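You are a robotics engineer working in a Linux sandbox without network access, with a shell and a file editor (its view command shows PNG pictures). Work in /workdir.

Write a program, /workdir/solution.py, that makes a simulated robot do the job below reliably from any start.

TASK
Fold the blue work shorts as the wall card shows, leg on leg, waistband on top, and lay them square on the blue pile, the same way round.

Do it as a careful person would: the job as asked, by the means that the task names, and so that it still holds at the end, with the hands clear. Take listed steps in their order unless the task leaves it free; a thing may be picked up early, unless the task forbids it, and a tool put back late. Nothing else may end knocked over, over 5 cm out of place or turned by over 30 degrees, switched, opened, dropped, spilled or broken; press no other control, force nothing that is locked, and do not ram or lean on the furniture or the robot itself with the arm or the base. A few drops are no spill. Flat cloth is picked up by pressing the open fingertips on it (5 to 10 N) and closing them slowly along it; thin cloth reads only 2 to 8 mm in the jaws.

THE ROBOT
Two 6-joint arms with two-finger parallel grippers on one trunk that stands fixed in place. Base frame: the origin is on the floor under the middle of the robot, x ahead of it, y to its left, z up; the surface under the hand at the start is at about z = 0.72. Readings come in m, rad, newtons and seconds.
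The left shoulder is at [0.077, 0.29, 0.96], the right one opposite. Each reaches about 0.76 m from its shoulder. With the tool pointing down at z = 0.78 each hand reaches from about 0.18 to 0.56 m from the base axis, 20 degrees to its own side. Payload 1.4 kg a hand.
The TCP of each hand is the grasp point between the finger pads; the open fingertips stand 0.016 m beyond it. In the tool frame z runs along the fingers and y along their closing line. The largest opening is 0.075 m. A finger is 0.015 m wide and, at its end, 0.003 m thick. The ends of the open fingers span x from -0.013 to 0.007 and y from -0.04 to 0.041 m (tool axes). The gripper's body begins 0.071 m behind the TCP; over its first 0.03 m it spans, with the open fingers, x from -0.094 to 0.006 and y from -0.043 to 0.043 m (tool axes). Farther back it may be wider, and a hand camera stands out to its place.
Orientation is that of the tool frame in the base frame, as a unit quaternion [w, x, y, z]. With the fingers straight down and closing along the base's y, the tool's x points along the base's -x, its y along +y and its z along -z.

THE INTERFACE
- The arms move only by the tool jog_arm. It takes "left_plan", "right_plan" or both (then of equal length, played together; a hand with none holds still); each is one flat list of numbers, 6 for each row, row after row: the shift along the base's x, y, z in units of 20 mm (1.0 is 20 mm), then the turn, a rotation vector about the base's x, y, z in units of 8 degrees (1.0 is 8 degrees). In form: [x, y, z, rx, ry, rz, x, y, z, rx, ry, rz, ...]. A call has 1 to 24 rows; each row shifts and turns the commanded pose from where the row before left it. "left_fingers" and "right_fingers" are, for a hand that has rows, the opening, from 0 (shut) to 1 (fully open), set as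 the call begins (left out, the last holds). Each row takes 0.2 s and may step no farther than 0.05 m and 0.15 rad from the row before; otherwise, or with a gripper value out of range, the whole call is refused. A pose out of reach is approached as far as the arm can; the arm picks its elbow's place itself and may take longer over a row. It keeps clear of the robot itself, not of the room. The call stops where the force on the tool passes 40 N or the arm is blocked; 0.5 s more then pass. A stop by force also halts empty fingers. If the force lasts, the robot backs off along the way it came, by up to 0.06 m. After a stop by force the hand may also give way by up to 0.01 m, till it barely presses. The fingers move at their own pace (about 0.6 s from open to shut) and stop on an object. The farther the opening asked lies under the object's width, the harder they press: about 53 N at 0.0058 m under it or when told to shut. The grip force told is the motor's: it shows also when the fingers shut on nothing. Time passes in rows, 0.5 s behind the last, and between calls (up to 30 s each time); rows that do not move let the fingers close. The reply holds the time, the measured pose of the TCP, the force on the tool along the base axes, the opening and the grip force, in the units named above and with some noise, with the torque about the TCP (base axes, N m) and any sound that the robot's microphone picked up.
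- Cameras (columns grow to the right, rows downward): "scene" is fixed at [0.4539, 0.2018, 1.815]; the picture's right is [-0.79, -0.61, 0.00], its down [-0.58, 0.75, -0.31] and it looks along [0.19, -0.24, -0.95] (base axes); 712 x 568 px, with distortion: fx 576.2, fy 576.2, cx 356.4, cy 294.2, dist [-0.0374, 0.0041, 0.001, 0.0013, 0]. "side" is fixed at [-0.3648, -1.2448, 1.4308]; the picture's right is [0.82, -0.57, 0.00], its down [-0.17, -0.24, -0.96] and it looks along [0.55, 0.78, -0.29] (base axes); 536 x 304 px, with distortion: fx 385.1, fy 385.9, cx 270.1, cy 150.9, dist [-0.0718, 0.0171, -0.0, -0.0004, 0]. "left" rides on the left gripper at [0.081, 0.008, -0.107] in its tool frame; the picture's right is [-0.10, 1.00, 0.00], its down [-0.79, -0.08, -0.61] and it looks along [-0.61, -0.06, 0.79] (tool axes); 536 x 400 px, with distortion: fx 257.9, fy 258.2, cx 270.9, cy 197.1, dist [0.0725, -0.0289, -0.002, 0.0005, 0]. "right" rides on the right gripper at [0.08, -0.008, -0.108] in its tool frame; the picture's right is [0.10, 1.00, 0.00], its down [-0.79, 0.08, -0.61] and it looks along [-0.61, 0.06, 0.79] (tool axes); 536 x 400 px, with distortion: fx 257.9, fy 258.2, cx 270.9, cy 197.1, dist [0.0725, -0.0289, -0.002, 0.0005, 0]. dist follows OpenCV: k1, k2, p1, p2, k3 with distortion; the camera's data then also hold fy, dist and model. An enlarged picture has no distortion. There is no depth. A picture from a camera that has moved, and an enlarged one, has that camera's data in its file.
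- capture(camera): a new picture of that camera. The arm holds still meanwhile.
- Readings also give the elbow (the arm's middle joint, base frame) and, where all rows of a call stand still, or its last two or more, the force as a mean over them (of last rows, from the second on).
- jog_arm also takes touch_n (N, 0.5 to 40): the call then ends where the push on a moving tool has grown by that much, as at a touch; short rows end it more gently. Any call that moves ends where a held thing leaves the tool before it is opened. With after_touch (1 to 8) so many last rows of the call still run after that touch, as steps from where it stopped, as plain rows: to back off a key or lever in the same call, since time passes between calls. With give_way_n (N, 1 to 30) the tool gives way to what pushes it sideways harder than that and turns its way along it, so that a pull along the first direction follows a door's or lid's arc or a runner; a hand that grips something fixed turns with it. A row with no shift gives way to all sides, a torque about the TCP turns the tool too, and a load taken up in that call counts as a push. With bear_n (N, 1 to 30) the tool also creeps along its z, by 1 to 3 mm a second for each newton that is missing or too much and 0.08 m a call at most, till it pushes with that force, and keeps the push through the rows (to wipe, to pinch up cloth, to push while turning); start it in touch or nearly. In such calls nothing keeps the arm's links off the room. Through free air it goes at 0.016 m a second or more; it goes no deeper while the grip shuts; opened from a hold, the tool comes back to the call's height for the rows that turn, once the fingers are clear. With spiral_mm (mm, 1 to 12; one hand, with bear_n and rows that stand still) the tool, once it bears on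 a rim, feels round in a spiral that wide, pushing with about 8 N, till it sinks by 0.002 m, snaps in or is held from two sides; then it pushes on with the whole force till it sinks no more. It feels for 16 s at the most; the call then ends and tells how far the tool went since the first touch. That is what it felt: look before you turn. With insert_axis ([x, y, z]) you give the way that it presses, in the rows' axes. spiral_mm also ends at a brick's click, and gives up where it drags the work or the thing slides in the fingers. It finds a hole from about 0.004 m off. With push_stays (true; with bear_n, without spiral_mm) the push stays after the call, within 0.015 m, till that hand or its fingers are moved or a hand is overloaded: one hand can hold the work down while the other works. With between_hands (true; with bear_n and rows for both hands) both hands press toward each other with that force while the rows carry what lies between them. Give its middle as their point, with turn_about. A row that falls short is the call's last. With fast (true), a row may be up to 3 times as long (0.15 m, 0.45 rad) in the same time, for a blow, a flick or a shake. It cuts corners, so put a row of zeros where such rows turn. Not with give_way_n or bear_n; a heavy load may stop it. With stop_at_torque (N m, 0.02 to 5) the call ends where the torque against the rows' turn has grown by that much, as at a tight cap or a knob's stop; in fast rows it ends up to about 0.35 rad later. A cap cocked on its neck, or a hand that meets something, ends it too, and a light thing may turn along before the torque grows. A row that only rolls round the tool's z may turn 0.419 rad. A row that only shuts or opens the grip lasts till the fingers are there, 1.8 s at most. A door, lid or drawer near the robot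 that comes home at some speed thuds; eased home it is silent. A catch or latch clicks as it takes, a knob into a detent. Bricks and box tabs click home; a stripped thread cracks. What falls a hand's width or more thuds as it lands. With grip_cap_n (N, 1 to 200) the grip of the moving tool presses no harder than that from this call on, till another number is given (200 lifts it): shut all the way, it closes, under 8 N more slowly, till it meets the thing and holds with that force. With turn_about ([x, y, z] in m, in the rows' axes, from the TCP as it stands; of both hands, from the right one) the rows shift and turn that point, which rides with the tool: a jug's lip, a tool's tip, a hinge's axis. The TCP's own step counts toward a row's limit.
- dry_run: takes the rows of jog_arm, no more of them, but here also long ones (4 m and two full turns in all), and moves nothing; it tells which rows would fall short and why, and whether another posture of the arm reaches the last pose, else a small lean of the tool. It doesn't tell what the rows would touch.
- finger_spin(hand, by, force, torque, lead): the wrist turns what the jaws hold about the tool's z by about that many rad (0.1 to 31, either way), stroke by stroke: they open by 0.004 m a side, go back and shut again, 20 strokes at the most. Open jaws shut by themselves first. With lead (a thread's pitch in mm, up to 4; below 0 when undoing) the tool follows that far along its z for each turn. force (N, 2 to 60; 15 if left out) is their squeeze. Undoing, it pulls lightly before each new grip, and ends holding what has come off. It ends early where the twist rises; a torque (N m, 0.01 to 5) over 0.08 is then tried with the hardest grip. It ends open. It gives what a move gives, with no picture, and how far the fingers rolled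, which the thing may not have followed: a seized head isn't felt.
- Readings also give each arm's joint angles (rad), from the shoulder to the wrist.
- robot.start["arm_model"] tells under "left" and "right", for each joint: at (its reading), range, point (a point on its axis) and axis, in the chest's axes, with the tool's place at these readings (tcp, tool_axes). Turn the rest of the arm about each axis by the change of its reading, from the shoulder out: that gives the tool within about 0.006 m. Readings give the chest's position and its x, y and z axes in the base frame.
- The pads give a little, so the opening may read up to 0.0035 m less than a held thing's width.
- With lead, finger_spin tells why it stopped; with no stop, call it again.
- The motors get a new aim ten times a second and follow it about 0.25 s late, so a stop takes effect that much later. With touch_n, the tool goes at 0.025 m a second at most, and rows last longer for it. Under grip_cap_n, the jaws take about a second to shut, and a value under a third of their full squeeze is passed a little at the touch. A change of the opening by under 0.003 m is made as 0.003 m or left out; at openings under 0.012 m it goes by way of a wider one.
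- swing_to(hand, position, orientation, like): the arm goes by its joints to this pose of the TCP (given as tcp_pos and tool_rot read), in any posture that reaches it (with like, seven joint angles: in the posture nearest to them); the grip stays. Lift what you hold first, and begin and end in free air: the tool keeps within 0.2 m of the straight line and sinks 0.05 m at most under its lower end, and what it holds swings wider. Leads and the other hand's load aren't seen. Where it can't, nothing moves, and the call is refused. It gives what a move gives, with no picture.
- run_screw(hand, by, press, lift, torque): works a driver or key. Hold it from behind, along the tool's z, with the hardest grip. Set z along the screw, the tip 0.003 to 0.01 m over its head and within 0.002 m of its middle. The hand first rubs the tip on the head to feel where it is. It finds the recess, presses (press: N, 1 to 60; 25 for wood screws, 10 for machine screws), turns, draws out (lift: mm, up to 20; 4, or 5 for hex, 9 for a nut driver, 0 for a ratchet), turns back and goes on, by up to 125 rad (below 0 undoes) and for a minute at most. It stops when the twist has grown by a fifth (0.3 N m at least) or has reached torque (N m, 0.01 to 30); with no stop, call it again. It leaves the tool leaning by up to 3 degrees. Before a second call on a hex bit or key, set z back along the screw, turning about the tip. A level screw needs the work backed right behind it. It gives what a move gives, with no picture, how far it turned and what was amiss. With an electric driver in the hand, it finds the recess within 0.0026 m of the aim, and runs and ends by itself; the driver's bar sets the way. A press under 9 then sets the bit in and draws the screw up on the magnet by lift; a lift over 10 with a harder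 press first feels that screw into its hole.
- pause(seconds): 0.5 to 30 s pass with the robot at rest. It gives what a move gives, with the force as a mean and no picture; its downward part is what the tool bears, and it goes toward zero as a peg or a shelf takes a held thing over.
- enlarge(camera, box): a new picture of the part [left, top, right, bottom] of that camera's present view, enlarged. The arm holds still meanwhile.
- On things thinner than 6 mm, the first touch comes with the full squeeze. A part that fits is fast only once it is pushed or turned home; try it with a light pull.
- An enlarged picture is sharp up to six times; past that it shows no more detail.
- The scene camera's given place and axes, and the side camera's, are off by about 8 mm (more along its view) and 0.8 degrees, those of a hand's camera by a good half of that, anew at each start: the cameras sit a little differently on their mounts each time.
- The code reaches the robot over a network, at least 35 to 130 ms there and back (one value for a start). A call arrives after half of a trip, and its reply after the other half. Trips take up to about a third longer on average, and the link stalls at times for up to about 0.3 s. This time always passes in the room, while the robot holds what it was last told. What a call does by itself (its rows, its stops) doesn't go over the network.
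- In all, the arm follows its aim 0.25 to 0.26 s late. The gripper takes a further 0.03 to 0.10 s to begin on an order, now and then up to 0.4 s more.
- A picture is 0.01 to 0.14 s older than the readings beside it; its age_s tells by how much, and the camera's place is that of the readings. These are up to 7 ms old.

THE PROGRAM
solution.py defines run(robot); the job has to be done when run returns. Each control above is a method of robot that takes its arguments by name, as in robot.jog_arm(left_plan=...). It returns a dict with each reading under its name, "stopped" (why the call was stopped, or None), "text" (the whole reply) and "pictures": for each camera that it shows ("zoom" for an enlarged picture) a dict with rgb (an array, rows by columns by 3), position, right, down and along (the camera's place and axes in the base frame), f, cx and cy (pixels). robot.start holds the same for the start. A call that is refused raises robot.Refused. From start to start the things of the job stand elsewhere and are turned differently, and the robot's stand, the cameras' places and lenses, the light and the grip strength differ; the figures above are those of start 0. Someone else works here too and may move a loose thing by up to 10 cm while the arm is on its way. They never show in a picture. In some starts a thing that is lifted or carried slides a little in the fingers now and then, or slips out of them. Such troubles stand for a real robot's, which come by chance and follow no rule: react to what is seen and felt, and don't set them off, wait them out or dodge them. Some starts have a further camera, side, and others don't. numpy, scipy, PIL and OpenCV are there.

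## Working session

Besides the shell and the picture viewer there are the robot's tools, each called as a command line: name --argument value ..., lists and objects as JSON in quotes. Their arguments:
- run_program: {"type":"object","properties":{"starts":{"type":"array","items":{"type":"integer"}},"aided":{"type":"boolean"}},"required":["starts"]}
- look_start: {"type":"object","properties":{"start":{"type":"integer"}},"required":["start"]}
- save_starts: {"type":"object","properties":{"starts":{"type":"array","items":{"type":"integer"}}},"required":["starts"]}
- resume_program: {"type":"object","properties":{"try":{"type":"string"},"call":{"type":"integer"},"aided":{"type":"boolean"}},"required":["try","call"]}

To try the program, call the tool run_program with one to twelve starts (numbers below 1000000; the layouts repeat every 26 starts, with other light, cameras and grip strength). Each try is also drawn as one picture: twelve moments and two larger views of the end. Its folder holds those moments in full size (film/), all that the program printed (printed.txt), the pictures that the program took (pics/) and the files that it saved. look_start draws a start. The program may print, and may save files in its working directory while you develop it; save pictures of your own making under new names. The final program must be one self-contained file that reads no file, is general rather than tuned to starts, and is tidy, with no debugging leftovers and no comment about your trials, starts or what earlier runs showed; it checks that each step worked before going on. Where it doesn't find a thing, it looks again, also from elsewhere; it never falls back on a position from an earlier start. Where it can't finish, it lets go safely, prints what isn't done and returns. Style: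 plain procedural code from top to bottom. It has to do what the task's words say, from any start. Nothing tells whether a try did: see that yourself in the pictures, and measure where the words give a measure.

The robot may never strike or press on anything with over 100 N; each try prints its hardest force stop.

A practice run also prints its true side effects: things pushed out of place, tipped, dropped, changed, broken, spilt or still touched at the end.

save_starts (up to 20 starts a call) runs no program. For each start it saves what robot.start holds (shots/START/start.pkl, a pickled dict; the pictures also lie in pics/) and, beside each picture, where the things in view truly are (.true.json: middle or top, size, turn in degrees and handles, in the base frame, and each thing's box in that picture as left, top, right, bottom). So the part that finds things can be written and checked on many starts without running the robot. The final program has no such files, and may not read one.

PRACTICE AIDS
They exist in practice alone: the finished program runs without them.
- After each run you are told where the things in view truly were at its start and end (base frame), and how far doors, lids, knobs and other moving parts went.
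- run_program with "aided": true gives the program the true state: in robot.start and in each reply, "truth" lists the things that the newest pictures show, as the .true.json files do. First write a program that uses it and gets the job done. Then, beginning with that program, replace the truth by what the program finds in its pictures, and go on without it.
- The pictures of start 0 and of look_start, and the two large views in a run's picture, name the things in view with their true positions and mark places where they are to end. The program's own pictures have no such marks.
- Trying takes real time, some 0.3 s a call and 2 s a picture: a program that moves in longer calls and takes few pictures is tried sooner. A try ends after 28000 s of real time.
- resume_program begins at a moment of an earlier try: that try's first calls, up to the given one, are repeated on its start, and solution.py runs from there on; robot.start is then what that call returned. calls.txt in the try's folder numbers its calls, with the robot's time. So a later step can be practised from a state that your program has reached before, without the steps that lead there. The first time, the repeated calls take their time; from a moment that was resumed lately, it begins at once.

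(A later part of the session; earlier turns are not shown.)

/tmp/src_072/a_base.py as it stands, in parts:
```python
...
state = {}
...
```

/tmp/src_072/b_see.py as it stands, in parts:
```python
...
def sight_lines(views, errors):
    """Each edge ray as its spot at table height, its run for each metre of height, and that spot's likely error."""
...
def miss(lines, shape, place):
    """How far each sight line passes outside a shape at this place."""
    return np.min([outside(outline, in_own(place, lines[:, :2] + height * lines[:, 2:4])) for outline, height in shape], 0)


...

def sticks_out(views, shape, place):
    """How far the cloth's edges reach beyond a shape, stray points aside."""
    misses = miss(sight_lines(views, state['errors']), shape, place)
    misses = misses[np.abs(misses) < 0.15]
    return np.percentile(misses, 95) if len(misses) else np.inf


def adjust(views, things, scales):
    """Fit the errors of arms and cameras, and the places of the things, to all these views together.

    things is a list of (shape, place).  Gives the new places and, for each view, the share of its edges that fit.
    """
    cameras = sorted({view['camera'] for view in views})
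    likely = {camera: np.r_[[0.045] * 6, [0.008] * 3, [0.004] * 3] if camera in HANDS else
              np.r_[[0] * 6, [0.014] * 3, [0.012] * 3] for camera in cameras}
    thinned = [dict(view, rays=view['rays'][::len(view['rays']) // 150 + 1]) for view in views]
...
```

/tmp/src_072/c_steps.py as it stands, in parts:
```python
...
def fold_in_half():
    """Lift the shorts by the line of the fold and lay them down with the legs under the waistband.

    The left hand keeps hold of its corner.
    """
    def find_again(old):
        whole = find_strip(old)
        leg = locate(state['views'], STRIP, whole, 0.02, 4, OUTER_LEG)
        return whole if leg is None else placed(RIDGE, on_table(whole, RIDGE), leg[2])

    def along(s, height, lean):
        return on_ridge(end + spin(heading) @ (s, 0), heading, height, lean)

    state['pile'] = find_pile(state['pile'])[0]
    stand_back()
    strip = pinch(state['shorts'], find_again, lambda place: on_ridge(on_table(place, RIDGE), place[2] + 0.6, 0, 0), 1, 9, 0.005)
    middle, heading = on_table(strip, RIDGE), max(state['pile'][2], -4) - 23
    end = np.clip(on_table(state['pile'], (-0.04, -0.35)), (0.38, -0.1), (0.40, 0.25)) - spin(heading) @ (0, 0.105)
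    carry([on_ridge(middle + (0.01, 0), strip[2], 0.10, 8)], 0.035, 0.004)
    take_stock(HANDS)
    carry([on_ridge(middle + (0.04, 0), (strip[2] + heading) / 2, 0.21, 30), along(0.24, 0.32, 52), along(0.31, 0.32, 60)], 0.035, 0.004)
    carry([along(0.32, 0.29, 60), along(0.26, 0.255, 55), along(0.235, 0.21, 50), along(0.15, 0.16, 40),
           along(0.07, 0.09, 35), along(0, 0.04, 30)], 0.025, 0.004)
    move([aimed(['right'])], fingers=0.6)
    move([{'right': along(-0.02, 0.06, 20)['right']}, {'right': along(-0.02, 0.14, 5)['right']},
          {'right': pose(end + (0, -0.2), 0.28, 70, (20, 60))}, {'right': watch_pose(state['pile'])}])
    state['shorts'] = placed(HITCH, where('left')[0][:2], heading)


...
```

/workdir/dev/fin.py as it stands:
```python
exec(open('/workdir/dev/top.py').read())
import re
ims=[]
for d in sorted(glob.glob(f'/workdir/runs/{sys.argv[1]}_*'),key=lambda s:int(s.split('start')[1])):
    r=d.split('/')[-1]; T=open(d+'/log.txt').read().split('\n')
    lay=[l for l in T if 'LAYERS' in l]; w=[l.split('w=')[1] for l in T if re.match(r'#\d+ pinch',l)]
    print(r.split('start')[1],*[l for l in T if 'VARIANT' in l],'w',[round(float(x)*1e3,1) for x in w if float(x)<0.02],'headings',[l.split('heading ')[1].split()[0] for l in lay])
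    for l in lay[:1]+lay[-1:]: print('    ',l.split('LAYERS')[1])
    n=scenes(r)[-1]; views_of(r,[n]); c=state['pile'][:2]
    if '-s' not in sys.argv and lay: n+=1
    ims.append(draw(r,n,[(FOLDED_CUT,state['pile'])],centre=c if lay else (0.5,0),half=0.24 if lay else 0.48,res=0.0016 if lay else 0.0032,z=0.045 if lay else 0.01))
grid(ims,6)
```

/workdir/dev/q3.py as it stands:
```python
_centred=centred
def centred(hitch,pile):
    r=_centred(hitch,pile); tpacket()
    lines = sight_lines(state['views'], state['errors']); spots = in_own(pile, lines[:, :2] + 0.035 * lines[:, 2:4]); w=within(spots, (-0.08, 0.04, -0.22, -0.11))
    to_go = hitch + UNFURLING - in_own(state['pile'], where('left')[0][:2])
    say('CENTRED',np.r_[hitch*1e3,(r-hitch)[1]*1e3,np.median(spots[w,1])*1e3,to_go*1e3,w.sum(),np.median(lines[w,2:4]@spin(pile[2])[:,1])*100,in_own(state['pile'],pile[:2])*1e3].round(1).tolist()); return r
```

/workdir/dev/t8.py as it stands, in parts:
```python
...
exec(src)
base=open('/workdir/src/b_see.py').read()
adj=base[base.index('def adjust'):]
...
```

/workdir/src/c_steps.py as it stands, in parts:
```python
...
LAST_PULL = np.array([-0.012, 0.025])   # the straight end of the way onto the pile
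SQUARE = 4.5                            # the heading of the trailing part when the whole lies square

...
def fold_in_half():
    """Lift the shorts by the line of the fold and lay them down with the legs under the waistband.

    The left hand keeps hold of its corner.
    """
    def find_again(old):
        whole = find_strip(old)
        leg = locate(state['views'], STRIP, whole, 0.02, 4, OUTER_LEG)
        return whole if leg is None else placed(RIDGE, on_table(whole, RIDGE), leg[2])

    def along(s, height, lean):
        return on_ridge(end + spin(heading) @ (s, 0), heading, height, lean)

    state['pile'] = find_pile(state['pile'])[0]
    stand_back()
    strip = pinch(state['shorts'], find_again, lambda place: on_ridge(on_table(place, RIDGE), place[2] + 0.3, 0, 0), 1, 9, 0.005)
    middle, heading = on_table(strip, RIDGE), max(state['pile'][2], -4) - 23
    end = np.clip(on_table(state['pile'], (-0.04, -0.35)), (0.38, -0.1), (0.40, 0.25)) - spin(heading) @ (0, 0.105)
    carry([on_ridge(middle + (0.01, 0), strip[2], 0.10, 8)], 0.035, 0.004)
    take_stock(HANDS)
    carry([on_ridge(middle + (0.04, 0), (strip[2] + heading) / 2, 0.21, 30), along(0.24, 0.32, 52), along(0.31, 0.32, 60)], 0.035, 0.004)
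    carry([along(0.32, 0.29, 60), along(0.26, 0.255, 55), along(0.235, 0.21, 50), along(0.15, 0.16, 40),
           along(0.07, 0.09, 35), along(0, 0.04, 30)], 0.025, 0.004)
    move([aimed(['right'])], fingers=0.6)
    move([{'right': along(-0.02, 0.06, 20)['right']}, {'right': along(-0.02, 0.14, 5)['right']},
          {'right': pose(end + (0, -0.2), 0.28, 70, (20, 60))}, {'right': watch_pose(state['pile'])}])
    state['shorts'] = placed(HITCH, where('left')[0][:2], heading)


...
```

View /workdir/out/a.png

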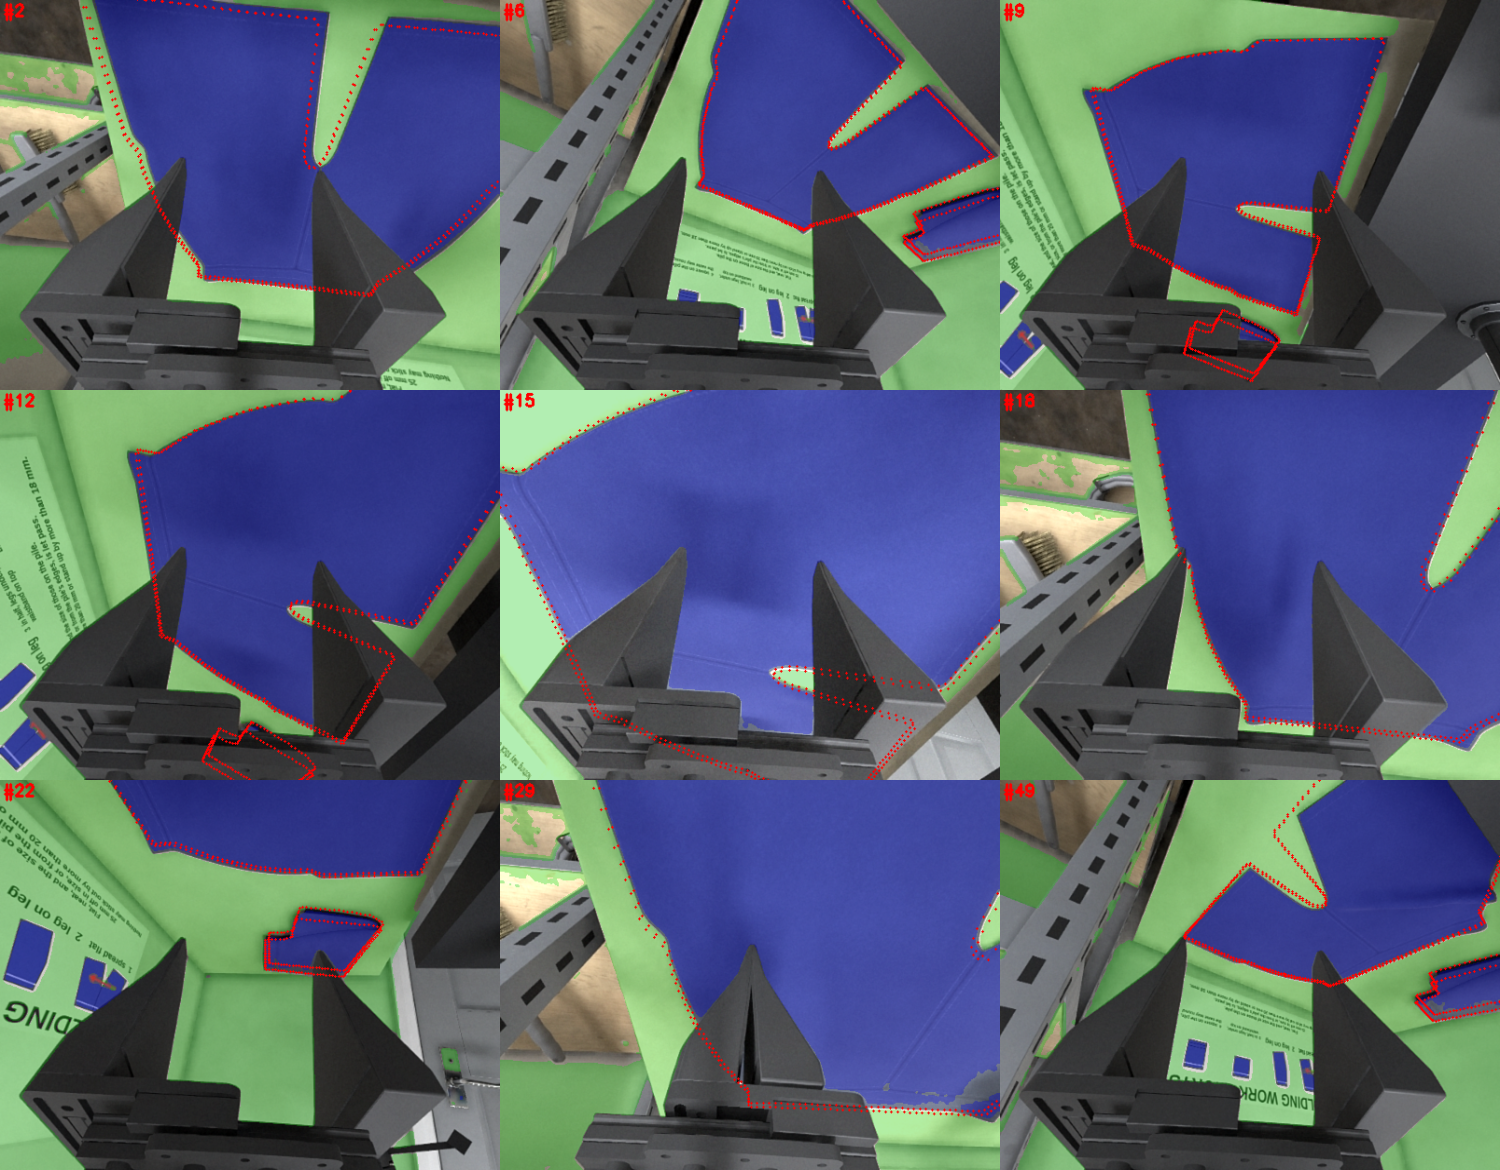

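```bash
cd /workdir && python - <<'E'
import re
p='src/b_see.py'; s=open(p).read()
old=s[s.index('def sticks_out'):s.index('def adjust')]
new='''def sticks_out(views, shape, place):
    """How far the cloth's edges reach beyond a shape in most of the views, stray points aside."""
    misses = [miss(sight_lines([view], state['errors']), shape, place) for view in views]
    misses = [some[np.abs(some) < 0.15] for some in misses]
    return np.median([np.percentile(some, 95) for some in misses if len(some) > 20] or [np.inf])


'''
open(p,'w').write(s.replace(old,new))
p='src/c_steps.py'; s=open(p).read()
s=s.replace('place[2] + 0.3, 0, 0)','place[2] + 0.6, 0, 0)').replace('SQUARE = 4.5 ','SQUARE = 2.8 ')
open(p,'w').write(s)
E
grep -n "SQUARE =\|+ 0.6, 0, 0" src/c_steps.py; python dev/mk.py dev dev/q3.py
```

```text
159:SQUARE = 2.8                            # the heading of the trailing part when the whole lies square
351:    strip = pinch(state['shorts'], find_again, lambda place: on_ridge(on_table(place, RIDGE), place[2] + 0.6, 0, 0), 1, 9, 0.005)
```

run_program --starts '[317,329,335,325,315,213,219,323,331,314,330,337]' --aided true

```text
start 317: the program ran to its end; ended at 228 s after 177 calls; force stops 0; side effects: none; picture: runs/077_start317/film.png
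truly, at the start (base frame, m): blue work shorts middle [0.548, 0.026, 0.723], its own corners (two of the hem, then the upper outer ends) [[0.315, 0.346, 0.727], [0.306, -0.288, 0.727], [0.787, -0.176, 0.727], [0.792, 0.217, 0.731]], the middle of its top edge [0.79, 0.022, 0.722], 100% lying open; folded blue work shorts middle [0.485, 0.569, 0.744], turned -93.0 degrees
truly, at the end (base frame, m): blue work shorts middle [0.466, 0.591, 0.76], its own corners (two of the hem, then the upper outer ends) [[0.48, 0.4, 0.751], [0.524, 0.404, 0.757], [0.617, 0.518, 0.757], [0.605, 0.522, 0.768]], the middle of its top edge [0.634, 0.71, 0.763], 33% lying open; folded blue work shorts middle [0.485, 0.569, 0.744], turned -93.0 degrees; folded blue work shorts middle [0.464, 0.572, 0.728], turned -96.0 degrees; door lever middle [0.039, 0.816, 1.021], turned to -0.0 degrees (shut 0.0, open 40.0)
truly, parts that move: door lever turns from 0 (shut) to 40 (open) degrees: -0 at the start, -0 to -0 on the way, -0 at the end
The shorts lie folded on the pile.

start 329: the program ran to its end; ended at 223 s after 172 calls; force stops 0; side effects: none; picture: runs/077_start329/film.png
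truly, at the start (base frame, m): blue work shorts middle [0.471, -0.055, 0.723], its own corners (two of the hem, then the upper outer ends) [[0.233, 0.262, 0.726], [0.233, -0.372, 0.726], [0.712, -0.254, 0.727], [0.712, 0.139, 0.731]], the middle of its top edge [0.713, -0.055, 0.722], 100% lying open; folded blue work shorts middle [0.441, 0.457, 0.744], turned -91.0 degrees; folded blue work shorts middle [0.421, 0.457, 0.728], turned -93.0 degrees
truly, at the end (base frame, m): blue work shorts middle [0.431, 0.49, 0.76], its own corners (two of the hem, then the upper outer ends) [[0.482, 0.297, 0.753], [0.501, 0.308, 0.758], [0.589, 0.447, 0.754], [0.584, 0.453, 0.77]], the middle of its top edge [0.568, 0.639, 0.753], 32% lying open; folded blue work shorts middle [0.441, 0.457, 0.744], turned -91.0 degrees; folded blue work shorts middle [0.421, 0.457, 0.728], turned -93.0 degrees; door lever middle [-0.011, 0.716, 1.021], turned to -0.0 degrees (shut 0.0, open 40.0)
truly, parts that move: door lever turns from 0 (shut) to 40 (open) degrees: -0 at the start, -0 to -0 on the way, -0 at the end
The shorts lie folded on the pile.

start 335: the program ran to its end; ended at 222 s after 173 calls; force stops 0; side effects: none; picture: runs/077_start335/film.png
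truly, at the start (base frame, m): blue work shorts middle [0.418, 0.023, 0.723], its own corners (two of the hem, then the upper outer ends) [[0.174, 0.335, 0.726], [0.187, -0.299, 0.726], [0.664, -0.171, 0.726], [0.655, 0.222, 0.731]], the middle of its top edge [0.66, 0.028, 0.722], 100% lying open; folded blue work shorts middle [0.365, 0.561, 0.744], turned -99.0 degrees; folded blue work shorts middle [0.349, 0.571, 0.728], turned -102.0 degrees
truly, at the end (base frame, m): blue work shorts middle [0.36, 0.585, 0.761], its own corners (two of the hem, then the upper outer ends) [[0.374, 0.395, 0.762], [0.414, 0.413, 0.758], [0.491, 0.502, 0.753], [0.5, 0.495, 0.766]], the middle of its top edge [0.531, 0.68, 0.771], 32% lying open; folded blue work shorts middle [0.365, 0.561, 0.744], turned -99.0 degrees; folded blue work shorts middle [0.349, 0.571, 0.728], turned -102.0 degrees
truly, parts that move: door lever turns from 0 (shut) to 40 (open) degrees: -0 at the start, -0 to -0 on the way, -0 at the end
The shorts lie folded on the pile.

start 325: the program ran to its end; ended at 228 s after 173 calls; force stops 0; side effects: none; picture: runs/077_start325/film.png
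truly, at the start (base frame, m): blue work shorts middle [0.462, -0.086, 0.723], its own corners (two of the hem, then the upper outer ends) [[0.215, 0.224, 0.726], [0.234, -0.41, 0.726], [0.709, -0.277, 0.727], [0.697, 0.115, 0.731]], the middle of its top edge [0.704, -0.079, 0.722], 100% lying open
truly, at the end (base frame, m): blue work shorts middle [0.311, 0.49, 0.761], its own corners (two of the hem, then the upper outer ends) [[0.374, 0.319, 0.76], [0.4, 0.331, 0.761], [0.468, 0.427, 0.756], [0.46, 0.44, 0.771]], the middle of its top edge [0.459, 0.623, 0.76], 31% lying open; folded blue work shorts middle [0.33, 0.48, 0.744], turned -86.0 degrees; folded blue work shorts middle [0.311, 0.478, 0.728], turned -89.0 degrees
truly, parts that move: door lever turns from 0 (shut) to 40 (open) degrees: -0 at the start, -0 to -0 on the way, -0 at the end
The shorts lie folded on the pile.

start 315: the program ran to its end; ended at 227 s after 173 calls; force stops 0; side effects: none; picture: runs/077_start315/film.png
truly, at the start (base frame, m): blue work shorts middle [0.477, 0.014, 0.723], its own corners (two of the hem, then the upper outer ends) [[0.225, 0.32, 0.726], [0.254, -0.314, 0.726], [0.727, -0.173, 0.727], [0.709, 0.219, 0.731]], the middle of its top edge [0.719, 0.025, 0.722], 100% lying open
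truly, at the end (base frame, m): blue work shorts middle [0.478, 0.561, 0.761], its own corners (two of the hem, then the upper outer ends) [[0.494, 0.372, 0.759], [0.538, 0.382, 0.754], [0.618, 0.476, 0.756], [0.613, 0.487, 0.772]], the middle of its top edge [0.648, 0.668, 0.761], 32% lying open; folded blue work shorts middle [0.489, 0.534, 0.744], turned -99.0 degrees; folded blue work shorts middle [0.473, 0.544, 0.728], turned -102.0 degrees
truly, parts that move: door lever turns from 0 (shut) to 40 (open) degrees: -0 at the start, -0 to -0 on the way, -0 at the end
The shorts lie folded on the pile.

start 213: the program ran to its end; ended at 227 s after 177 calls; force stops 0; side effects: none; picture: runs/077_start213/film.png
truly, at the start (base frame, m): blue work shorts middle [0.548, 0.026, 0.723], its own corners (two of the hem, then the upper outer ends) [[0.315, 0.346, 0.727], [0.306, -0.288, 0.727], [0.787, -0.176, 0.727], [0.792, 0.217, 0.731]], the middle of its top edge [0.79, 0.022, 0.722], 100% lying open; folded blue work shorts middle [0.485, 0.569, 0.744], turned -93.0 degrees
truly, at the end (base frame, m): blue work shorts middle [0.462, 0.596, 0.761], its own corners (two of the hem, then the upper outer ends) [[0.493, 0.414, 0.757], [0.532, 0.41, 0.757], [0.618, 0.53, 0.757], [0.608, 0.533, 0.771]], the middle of its top edge [0.623, 0.722, 0.762], 32% lying open; folded blue work shorts middle [0.485, 0.569, 0.744], turned -93.0 degrees; folded blue work shorts middle [0.464, 0.572, 0.728], turned -96.0 degrees; door lever middle [0.039, 0.816, 1.021], turned to -0.0 degrees (shut 0.0, open 40.0)
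truly, parts that move: door lever turns from 0 (shut) to 40 (open) degrees: -0 at the start, -0 to -0 on the way, -0 at the end
The shorts lie folded on the pile.

start 219: the program ran to its end; ended at 229 s after 173 calls; force stops 0; side effects: none; picture: runs/077_start219/film.png
truly, at the start (base frame, m): blue work shorts middle [0.421, 0.045, 0.723], its own corners (two of the hem, then the upper outer ends) [[0.183, 0.362, 0.726], [0.183, -0.272, 0.726], [0.662, -0.154, 0.727], [0.662, 0.239, 0.731]], the middle of its top edge [0.663, 0.045, 0.722], 100% lying open; folded blue work shorts middle [0.394, 0.563, 0.744], turned -82.0 degrees
truly, at the end (base frame, m): blue work shorts middle [0.367, 0.573, 0.761], its own corners (two of the hem, then the upper outer ends) [[0.432, 0.41, 0.75], [0.464, 0.413, 0.758], [0.53, 0.523, 0.758], [0.517, 0.534, 0.77]], the middle of its top edge [0.51, 0.716, 0.76], 31% lying open; folded blue work shorts middle [0.394, 0.563, 0.744], turned -82.0 degrees; folded blue work shorts middle [0.376, 0.564, 0.728], turned -84.0 degrees
truly, parts that move: door lever turns from 0 (shut) to 40 (open) degrees: -0 at the start, -0 to -0 on the way, -0 at the end
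The shorts lie folded on the pile.

start 323: the program ran to its end; ended at 240 s after 173 calls; force stops 0; side effects: none; picture: runs/077_start323/film.png
truly, at the start (base frame, m): blue work shorts middle [0.421, 0.045, 0.723], its own corners (two of the hem, then the upper outer ends) [[0.183, 0.362, 0.726], [0.183, -0.272, 0.726], [0.662, -0.154, 0.727], [0.662, 0.239, 0.731]], the middle of its top edge [0.663, 0.045, 0.722], 100% lying open; folded blue work shorts middle [0.394, 0.563, 0.744], turned -82.0 degrees; folded blue work shorts middle [0.376, 0.564, 0.728], turned -84.0 degrees
truly, at the end (base frame, m): blue work shorts middle [0.377, 0.581, 0.761], its own corners (two of the hem, then the upper outer ends) [[0.457, 0.41, 0.757], [0.489, 0.427, 0.757], [0.535, 0.539, 0.756], [0.527, 0.559, 0.772]], the middle of its top edge [0.498, 0.734, 0.758], 31% lying open; folded blue work shorts middle [0.394, 0.563, 0.744], turned -82.0 degrees; folded blue work shorts middle [0.376, 0.564, 0.728], turned -84.0 degrees
truly, parts that move: door lever turns from 0 (shut) to 40 (open) degrees: -0 at the start, -0 to -0 on the way, -0 at the end
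The shorts lie folded on the pile.

start 331: the program ran to its end; ended at 221 s after 173 calls; force stops 0; side effects: none; picture: runs/077_start331/film.png
truly, at the start (base frame, m): blue work shorts middle [0.434, 0.077, 0.723], its own corners (two of the hem, then the upper outer ends) [[0.202, 0.398, 0.726], [0.191, -0.236, 0.726], [0.672, -0.126, 0.727], [0.679, 0.267, 0.731]], the middle of its top edge [0.676, 0.073, 0.722], 100% lying open
truly, at the end (base frame, m): blue work shorts middle [0.393, 0.623, 0.761], its own corners (two of the hem, then the upper outer ends) [[0.459, 0.454, 0.757], [0.503, 0.465, 0.753], [0.552, 0.571, 0.755], [0.547, 0.586, 0.77]], the middle of its top edge [0.527, 0.768, 0.758], 32% lying open; folded blue work shorts middle [0.406, 0.598, 0.744], turned -85.0 degrees; folded blue work shorts middle [0.387, 0.597, 0.728], turned -87.0 degrees
truly, parts that move: door lever turns from 0 (shut) to 40 (open) degrees: -0 at the start, -0 to -0 on the way, -0 at the end
The shorts lie folded on the pile.

start 314: the program ran to its end; ended at 221 s after 173 calls; force stops 0; side effects: none; picture: runs/077_start314/film.png
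truly, at the start (base frame, m): blue work shorts middle [0.459, -0.123, 0.723], its own corners (two of the hem, then the upper outer ends) [[0.221, 0.194, 0.726], [0.222, -0.441, 0.726], [0.701, -0.321, 0.727], [0.7, 0.072, 0.731]], the middle of its top edge [0.701, -0.123, 0.722], 100% lying open
truly, at the end (base frame, m): blue work shorts middle [0.4, 0.466, 0.761], its own corners (two of the hem, then the upper outer ends) [[0.442, 0.279, 0.757], [0.479, 0.29, 0.759], [0.556, 0.409, 0.756], [0.555, 0.416, 0.77]], the middle of its top edge [0.55, 0.603, 0.762], 33% lying open; folded blue work shorts middle [0.419, 0.443, 0.744], turned -89.0 degrees; folded blue work shorts middle [0.4, 0.44, 0.728], turned -91.0 degrees; door lever middle [-0.011, 0.666, 1.021], turned to -0.0 degrees (shut 0.0, open 40.0)
truly, parts that move: door lever turns from 0 (shut) to 40 (open) degrees: -0 at the start, -0 to -0 on the way, -0 at the end
The shorts lie folded on the pile.

start 330: the program ran to its end; ended at 228 s after 173 calls; force stops 0; side effects: none; picture: runs/077_start330/film.png
truly, at the start (base frame, m): blue work shorts middle [0.441, -0.081, 0.723], its own corners (two of the hem, then the upper outer ends) [[0.192, 0.227, 0.727], [0.214, -0.406, 0.727], [0.689, -0.271, 0.727], [0.675, 0.121, 0.731]], the middle of its top edge [0.683, -0.073, 0.722], 100% lying open; folded blue work shorts middle [0.366, 0.474, 0.744], turned -95.0 degrees
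truly, at the end (base frame, m): blue work shorts middle [0.36, 0.493, 0.761], its own corners (two of the hem, then the upper outer ends) [[0.409, 0.314, 0.753], [0.422, 0.311, 0.758], [0.51, 0.424, 0.755], [0.506, 0.425, 0.771]], the middle of its top edge [0.521, 0.611, 0.767], 31% lying open; folded blue work shorts middle [0.366, 0.474, 0.744], turned -95.0 degrees; folded blue work shorts middle [0.346, 0.48, 0.728], turned -97.0 degrees
truly, parts that move: door lever turns from 0 (shut) to 40 (open) degrees: -0 at the start, -0 to -0 on the way, -0 at the end
The shorts lie folded on the pile.

start 337: the program ran to its end; ended at 230 s after 172 calls; force stops 0; side effects: none; picture: runs/077_start337/film.png
truly, at the start (base frame, m): blue work shorts middle [0.459, -0.13, 0.723], its own corners (two of the hem, then the upper outer ends) [[0.233, 0.195, 0.727], [0.21, -0.438, 0.727], [0.693, -0.337, 0.727], [0.707, 0.056, 0.731]], the middle of its top edge [0.701, -0.139, 0.722], 100% lying open; folded blue work shorts middle [0.445, 0.401, 0.744], turned -84.0 degrees; folded blue work shorts middle [0.427, 0.401, 0.728], turned -87.0 degrees
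truly, at the end (base frame, m): blue work shorts middle [0.419, 0.421, 0.761], its own corners (two of the hem, then the upper outer ends) [[0.478, 0.249, 0.759], [0.512, 0.262, 0.766], [0.575, 0.383, 0.754], [0.577, 0.376, 0.765]], the middle of its top edge [0.553, 0.568, 0.766], 31% lying open; folded blue work shorts middle [0.445, 0.401, 0.744], turned -84.0 degrees; folded blue work shorts middle [0.427, 0.401, 0.728], turned -87.0 degrees
truly, parts that move: door lever turns from 0 (shut) to 40 (open) degrees: -0 at the start, -0 to -0 on the way, -0 at the end
The shorts lie folded on the pile.
```

```bash
cd /workdir; python dev/k11.py 077; grep CENTRED runs/077_*/log.txt; grep -h STICKS runs/077_*/log.txt | awk '{print $3}' | tr '\n' ' '; python dev/k18.py 077; cat dev/judge.py; python dev/fin.py 077
```

```text
077_start213 headings [-0.  -0.5 -3.6] edges [-13.   2.  -4.   4.] size [9. 1.] mid [-8.  3.] centre [-24.  26.] nl [-135.  162.] nr [-152. -116.] own [-92. 126.] top 0.78
077_start219 headings [-3.9 -2.3 -3.7] edges [-12.   0.  -3. -12.] size [ -1. -19.] mid [-7. -6.] centre [-25.  14.] nl [-134.  146.] nr [-151. -119.] own [-92. 112.] top 0.783
077_start314 headings [ 0.7 -0.6 -3.8] edges [-9. -6. -3.  2.] size [7. 8.] mid [-6. -2.] centre [-19.  23.] nl [-129.  160.] nr [-148. -124.] own [-85. 123.] top 0.781
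077_start315 headings [-0.9 -1.3 -1.6] edges [-1. -1. -3.  5.] size [-3.  2.] mid [-0.  1.] centre [-15.  25.] nl [-132.  163.] nr [-140. -118.] own [-89. 119.] top 0.782
077_start317 headings [-3.9 -4.2 -7. ] edges [-17. -11.   2.   9.] size [ 7. 10.] mid [-5. -4.] centre [-20.  21.] nl [-121.  168.] nr [-156. -117.] own [-97. 127.] top 0.778
077_start323 headings [ 2.1  0.5 -0.1] edges [ 8. -2. -3. -3.] size [-9. -0.] mid [ 1. -3.] centre [-14.  20.] nl [-130.  153.] nr [-131. -125.] own [-87. 108.] top 0.781
077_start325 headings [-2.5 -2.3 -0.6] edges [  2.  -5.  -0. -14.] size [ -1. -15.] mid [ -2. -11.] centre [-18.  11.] nl [-134.  145.] nr [-137. -127.] own [-83. 113.] top 0.784
077_start329 headings [6.6 5.2 2. ] edges [ 4. -1.  9. 26.] size [ 5. 20.] mid [5. 6.] centre [-11.  33.] nl [-135.  161.] nr [-125. -115.] own [-86. 118.] top 0.782
077_start330 headings [ 1.  -1.  -1.6] edges [ 6.  1.  9. -4.] size [ 3. -5.] mid [ 7. -1.] centre [-8. 18.] nl [-126.  155.] nr [-133. -116.] own [-85. 125.] top 0.779
077_start331 headings [ 1.8  1.1 -0.6] edges [ 8. 10.  4.  0.] size [ -2. -11.] mid [4. 4.] centre [-11.  26.] nl [-128.  154.] nr [-131. -117.] own [-91. 104.] top 0.782
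077_start335 headings [-2.1 -1.3 -1.4] edges [ 4. -4.  7. -9.] size [-1. -5.] mid [ 6. -5.] centre [-9. 23.] nl [-128.  150.] nr [-135. -128.] own [-79. 134.] top 0.783
077_start337 headings [ 1.   2.4 -0.1] edges [ -3.   4. -10.  -4.] size [ -3. -11.] mid [-8. -2.] centre [-24.  23.] nl [-142.  144.] nr [-142. -127.] own [-91. 122.] top 0.781
[-0.  -0.4 -1.8  0.7 -2.1 -1.2 -1.8] [ 2.8  2.3  2.3  5.  10.7  5.5  4.6]
runs/077_start213/log.txt:CENTRED [-92.0, 126.3, -2.1, -190.2, -26.2, 38.0, 19.0, -44.8, 1.9, -4.8]
runs/077_start219/log.txt:CENTRED [-91.8, 112.2, 5.9, -184.9, -23.0, 33.4, 16.0, -15.6, 1.5, 2.9]
runs/077_start314/log.txt:CENTRED [-84.9, 122.9, -4.9, -179.1, -20.8, 33.1, 18.0, -37.1, 4.3, -4.9]
runs/077_start315/log.txt:CENTRED [-88.9, 119.1, -5.5, -179.0, -24.1, 36.5, 19.0, -23.6, 0.8, 0.0]
runs/077_start317/log.txt:CENTRED [-96.9, 127.1, -1.9, -192.2, -29.4, 39.3, 19.0, -16.8, 0.5, -6.9]
runs/077_start323/log.txt:CENTRED [-87.5, 108.4, 4.3, -178.6, -28.6, 31.9, 15.0, -28.8, 1.8, 1.4]
runs/077_start325/log.txt:CENTRED [-83.5, 113.0, 0.3, -179.3, -17.2, 34.3, 16.0, -33.2, -0.2, 6.3]
runs/077_start330/log.txt:CENTRED [-84.5, 125.1, -11.1, -172.3, -19.6, 32.4, 19.0, -23.2, 1.8, -3.2]
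runs/077_start331/log.txt:CENTRED [-90.9, 103.7, 5.0, -176.1, -30.9, 32.1, 18.0, -30.9, 2.2, 1.5]
runs/077_start335/log.txt:CENTRED [-78.5, 133.8, -13.5, -180.4, -23.1, 37.0, 19.0, -19.1, 2.6, -0.7]
16.1 11.8 1.9 8.0 1.4 7.4 1.2 7.5 7.8 13.6 2.4 8.5 1.8 7.7 4.5 7.8 0.9 8.7 3.5 17.0 14.6 11.4 4.9 6.7 077 314 L 2    9   13    2   14  486 |    7   14   -1    9  495 |  -37   19 |  -37  -10 |   54 -150
077 315 L 3    4   17   -9    9  486 |    3   16   -7    5  494 |  -40   11 |  -43  -15 |   61 -142
077 317 L 5    3   22   -6    6  489 |    1   18   -6    2  494 |  -45   21 |  -44   -8 |   53 -154
077 213 L 5    2   16   -5   10  490 |    0   16   -4    2  493 |  -43   15 |  -39    3 |   53 -154
077 323 L11    9   19   -0   14  488 |    8   16    1   11  492 |  -36    6 |  -35  -10 |   61 -141
077 219 L11   12    7    2   15  487 |   12    7    3   14  493 |  -35    7 |  -32    0 |   57 -141
077 325 L13    4   17   -2    7  485 |    3   16   -3    4  493 |  -25    8 |  -27  -11 |   60 -135
077 329 L17    3   16   -6   -1  486 |    1   17   -7   -4  494 |  -18   21 |  -20  -10 |   46 -161
077 330 L18    8   24   -5   -0  487 |    4   22   -4   -3  494 |  -13   28 |  -13    2 |   55 -149
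077 331 L19    9   21   -3   15  487 |    7   22   -2   10  493 |  -48   16 |  -45   -4 |   62 -139
077 335 L23   16  -10   -1   -7  488 |   14   -7   -0   -9  493 |  -38  -11 |  -37  -24 |   65 -136
077 337 L25    4   14   -3   -3  484 |    3   12   -5   -8  495 |  -45   17 |  -35   -9 |   57 -145
mean       [   7.   15.   -3.    6.  487.    5.   14.   -3.    3.  494.  -35.   13.
  -34.   -8.   57. -146.]
sd         [ 4.  9.  3.  7.  2.  4.  8.  3.  7.  1. 11. 10.  9.  7.  5.  8.]
import numpy as np
def judge(name,c,pts,N,pile):
    h=np.radians(pile[2]+90); R=np.array([[np.cos(h),-np.sin(h)],[np.sin(h),np.cos(h)]]); o=(np.array(pts+[N,c])-pile[:2])@R*1e3; B,B1,A1,A,N,C=o
    print(f"{name:4d} far {o[:5,0].max()-139:4.0f} left {N[1]-158.5:4.0f} right {min(B[1],B1[1])+158.5:4.0f} width {N[1]-min(B[1],B1[1])-317:4.0f} waist heading {np.degrees(np.arctan2(*(N-(A+A1)/2)[::-1]))-90:5.1f} centre {C.round()} B-B' {(B-B1).round()} A-A' {(A-A1).round()}")
213 w [2.9, 2.9, 8.4, 8.1] headings ['-21.3', '-44.9', '-34.0', '-2.4', '1.7']
      hitch [ -53. -352.] B-B' [-43.  15.] A-A' [-8.  2.] B' [  52. -152.] edges [ -56. -510.   35. -477.] heading -21.3 top 0.797
      hitch [-211. -113.] B-B' [-39.   3.] A-A' [-10.   3.] B' [  53. -154.] edges [-13.   2.  -4.   4.] heading 1.7 top 0.78
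219 w [2.6, 2.3, 6.9, 8.6] headings ['-17.4', '-45.1', '-36.5', '-3.6', '-2.0']
      hitch [ -45. -353.] B-B' [-35.   7.] A-A' [-10.   9.] B' [  59. -135.] edges [  -9. -501.   57. -492.] heading -17.4 top 0.789
      hitch [-143.  -80.] B-B' [-32.   0.] A-A' [-12.  12.] B' [  57. -141.] edges [-12.   0.  -3. -12.] heading -2.0 top 0.783
314 w [2.7, 2.3, 7.8, 7.1] headings ['-17.3', '-37.7', '-25.5', '-0.2', '1.1']
      hitch [ -37. -350.] B-B' [-37.  19.] A-A' [-2.  5.] B' [  52. -152.] edges [ -26. -502.   49. -477.] heading -17.3 top 0.791
      hitch [-148.  -96.] B-B' [-37. -10.] A-A' [-1.  7.] B' [  54. -150.] edges [-9. -6. -3.  2.] heading 1.1 top 0.781
315 w [3.1, 2.0, 9.5, 8.5] headings ['-16.1', '-38.8', '-28.3', '-1.9', '2.3']
      hitch [ -34. -349.] B-B' [-40.  11.] A-A' [-7.  9.] B' [  60. -141.] edges [  -7. -499.   62. -475.] heading -16.1 top 0.787
      hitch [-211. -138.] B-B' [-43. -15.] A-A' [-6. 10.] B' [  61. -142.] edges [-1. -1. -3.  5.] heading 2.3 top 0.782
317 w [2.9, 2.0, 7.5, 6.7] headings ['-23.5', '-47.6', '-36.2', '-5.2', '-1.8']
      hitch [ -55. -351.] B-B' [-45.  21.] A-A' [-11.   2.] B' [  53. -151.] edges [ -60. -512.   34. -476.] heading -23.5 top 0.788
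      hitch [-211. -115.] B-B' [-44.  -8.] A-A' [-12.   3.] B' [  53. -154.] edges [-17. -11.   2.   9.] heading -1.8 top 0.778
323 w [2.9, 2.2, 6.7, 8.6] headings ['-14.2', '-36.7', '-28.6', '2.5', '4.6']
      hitch [ -45. -354.] B-B' [-36.   6.] A-A' [-5. 17.] B' [  61. -139.] edges [  -7. -511.   47. -499.] heading -14.2 top 0.789
      hitch [-144.  -79.] B-B' [-35. -10.] A-A' [-3. 21.] B' [  61. -141.] edges [ 8. -2. -3. -3.] heading 4.6 top 0.781
325 w [2.9, 2.4, 9.9, 8.1] headings ['-22.8', '-32.6', '-23.6', '-0.2', '-1.1']
      hitch [  24. -354.] B-B' [-25.   8.] A-A' [-6. 11.] B' [  61. -133.] edges [  50. -510.  122. -492.] heading -22.8 top 0.791
      hitch [-81. -92.] B-B' [-27. -11.] A-A' [-7. 13.] B' [  60. -135.] edges [  2.  -5.  -0. -14.] heading -1.1 top 0.784
329 w [3.0, 2.3, 8.4, 8.7] headings ['-22.5', '-39.7', '-27.7', '5.1']
      hitch [ -40. -351.] B-B' [-18.  21.] A-A' [-6.  3.] B' [  46. -158.] edges [ -37. -494.   40. -467.] heading -22.5 top 0.789
      hitch [-169. -102.] B-B' [-20. -10.] A-A' [-5.  6.] B' [  46. -161.] edges [ 4. -1.  9. 26.] heading 5.1 top 0.782
330 w [4.0, 2.2, 7.9, 7.9] headings ['-21.9', '-26.6', '-20.8', '1.0', '1.7']
      hitch [  51. -345.] B-B' [-13.  28.] A-A' [-2. -0.] B' [  54. -148.] edges [  68. -497.  144. -466.] heading -21.9 top 0.79
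      hitch [ -92. -106.] B-B' [-13.   2.] A-A' [-4.  1.] B' [  55. -149.] edges [ 6.  1.  9. -4.] heading 1.7 top 0.779
331 w [2.9, 2.2, 7.9, 8.3] headings ['-20.4', '-38.3', '-26.5', '1.8', '4.6']
      hitch [ -36. -351.] B-B' [-48.  16.] A-A' [-2. 12.] B' [  62. -139.] edges [ -22. -512.   58. -482.] heading -20.4 top 0.787
      hitch [-157.  -86.] B-B' [-45.  -4.] A-A' [-2. 16.] B' [  62. -139.] edges [ 8. 10.  4.  0.] heading 4.6 top 0.782
335 w [4.2, 2.5, 8.7, 5.6] headings ['-11.9', '-16.6', '-16.3', '-1.5', '-0.4']
      hitch [  82. -336.] B-B' [-38. -11.] A-A' [ 13. -10.] B' [  67. -134.] edges [ 124. -471.  163. -475.] heading -11.9 top 0.792
      hitch [ -75. -113.] B-B' [-37. -24.] A-A' [10. -5.] B' [  65. -136.] edges [ 4. -4.  7. -9.] heading -0.4 top 0.783
337 w [2.9, 2.1, 7.6, 8.4] headings ['-21.5', '-44.6', '-31.8', '1.2']
      hitch [ -68. -351.] B-B' [-45.  17.] A-A' [ 0. -9.] B' [  55. -148.] edges [ -62. -493.   17. -474.] heading -21.5 top 0.789
      hitch [-177.  -81.] B-B' [-35.  -9.] A-A' [ 1. -7.] B' [  57. -145.] edges [ -3.   4. -10.  -4.] heading 1.2 top 0.781
```

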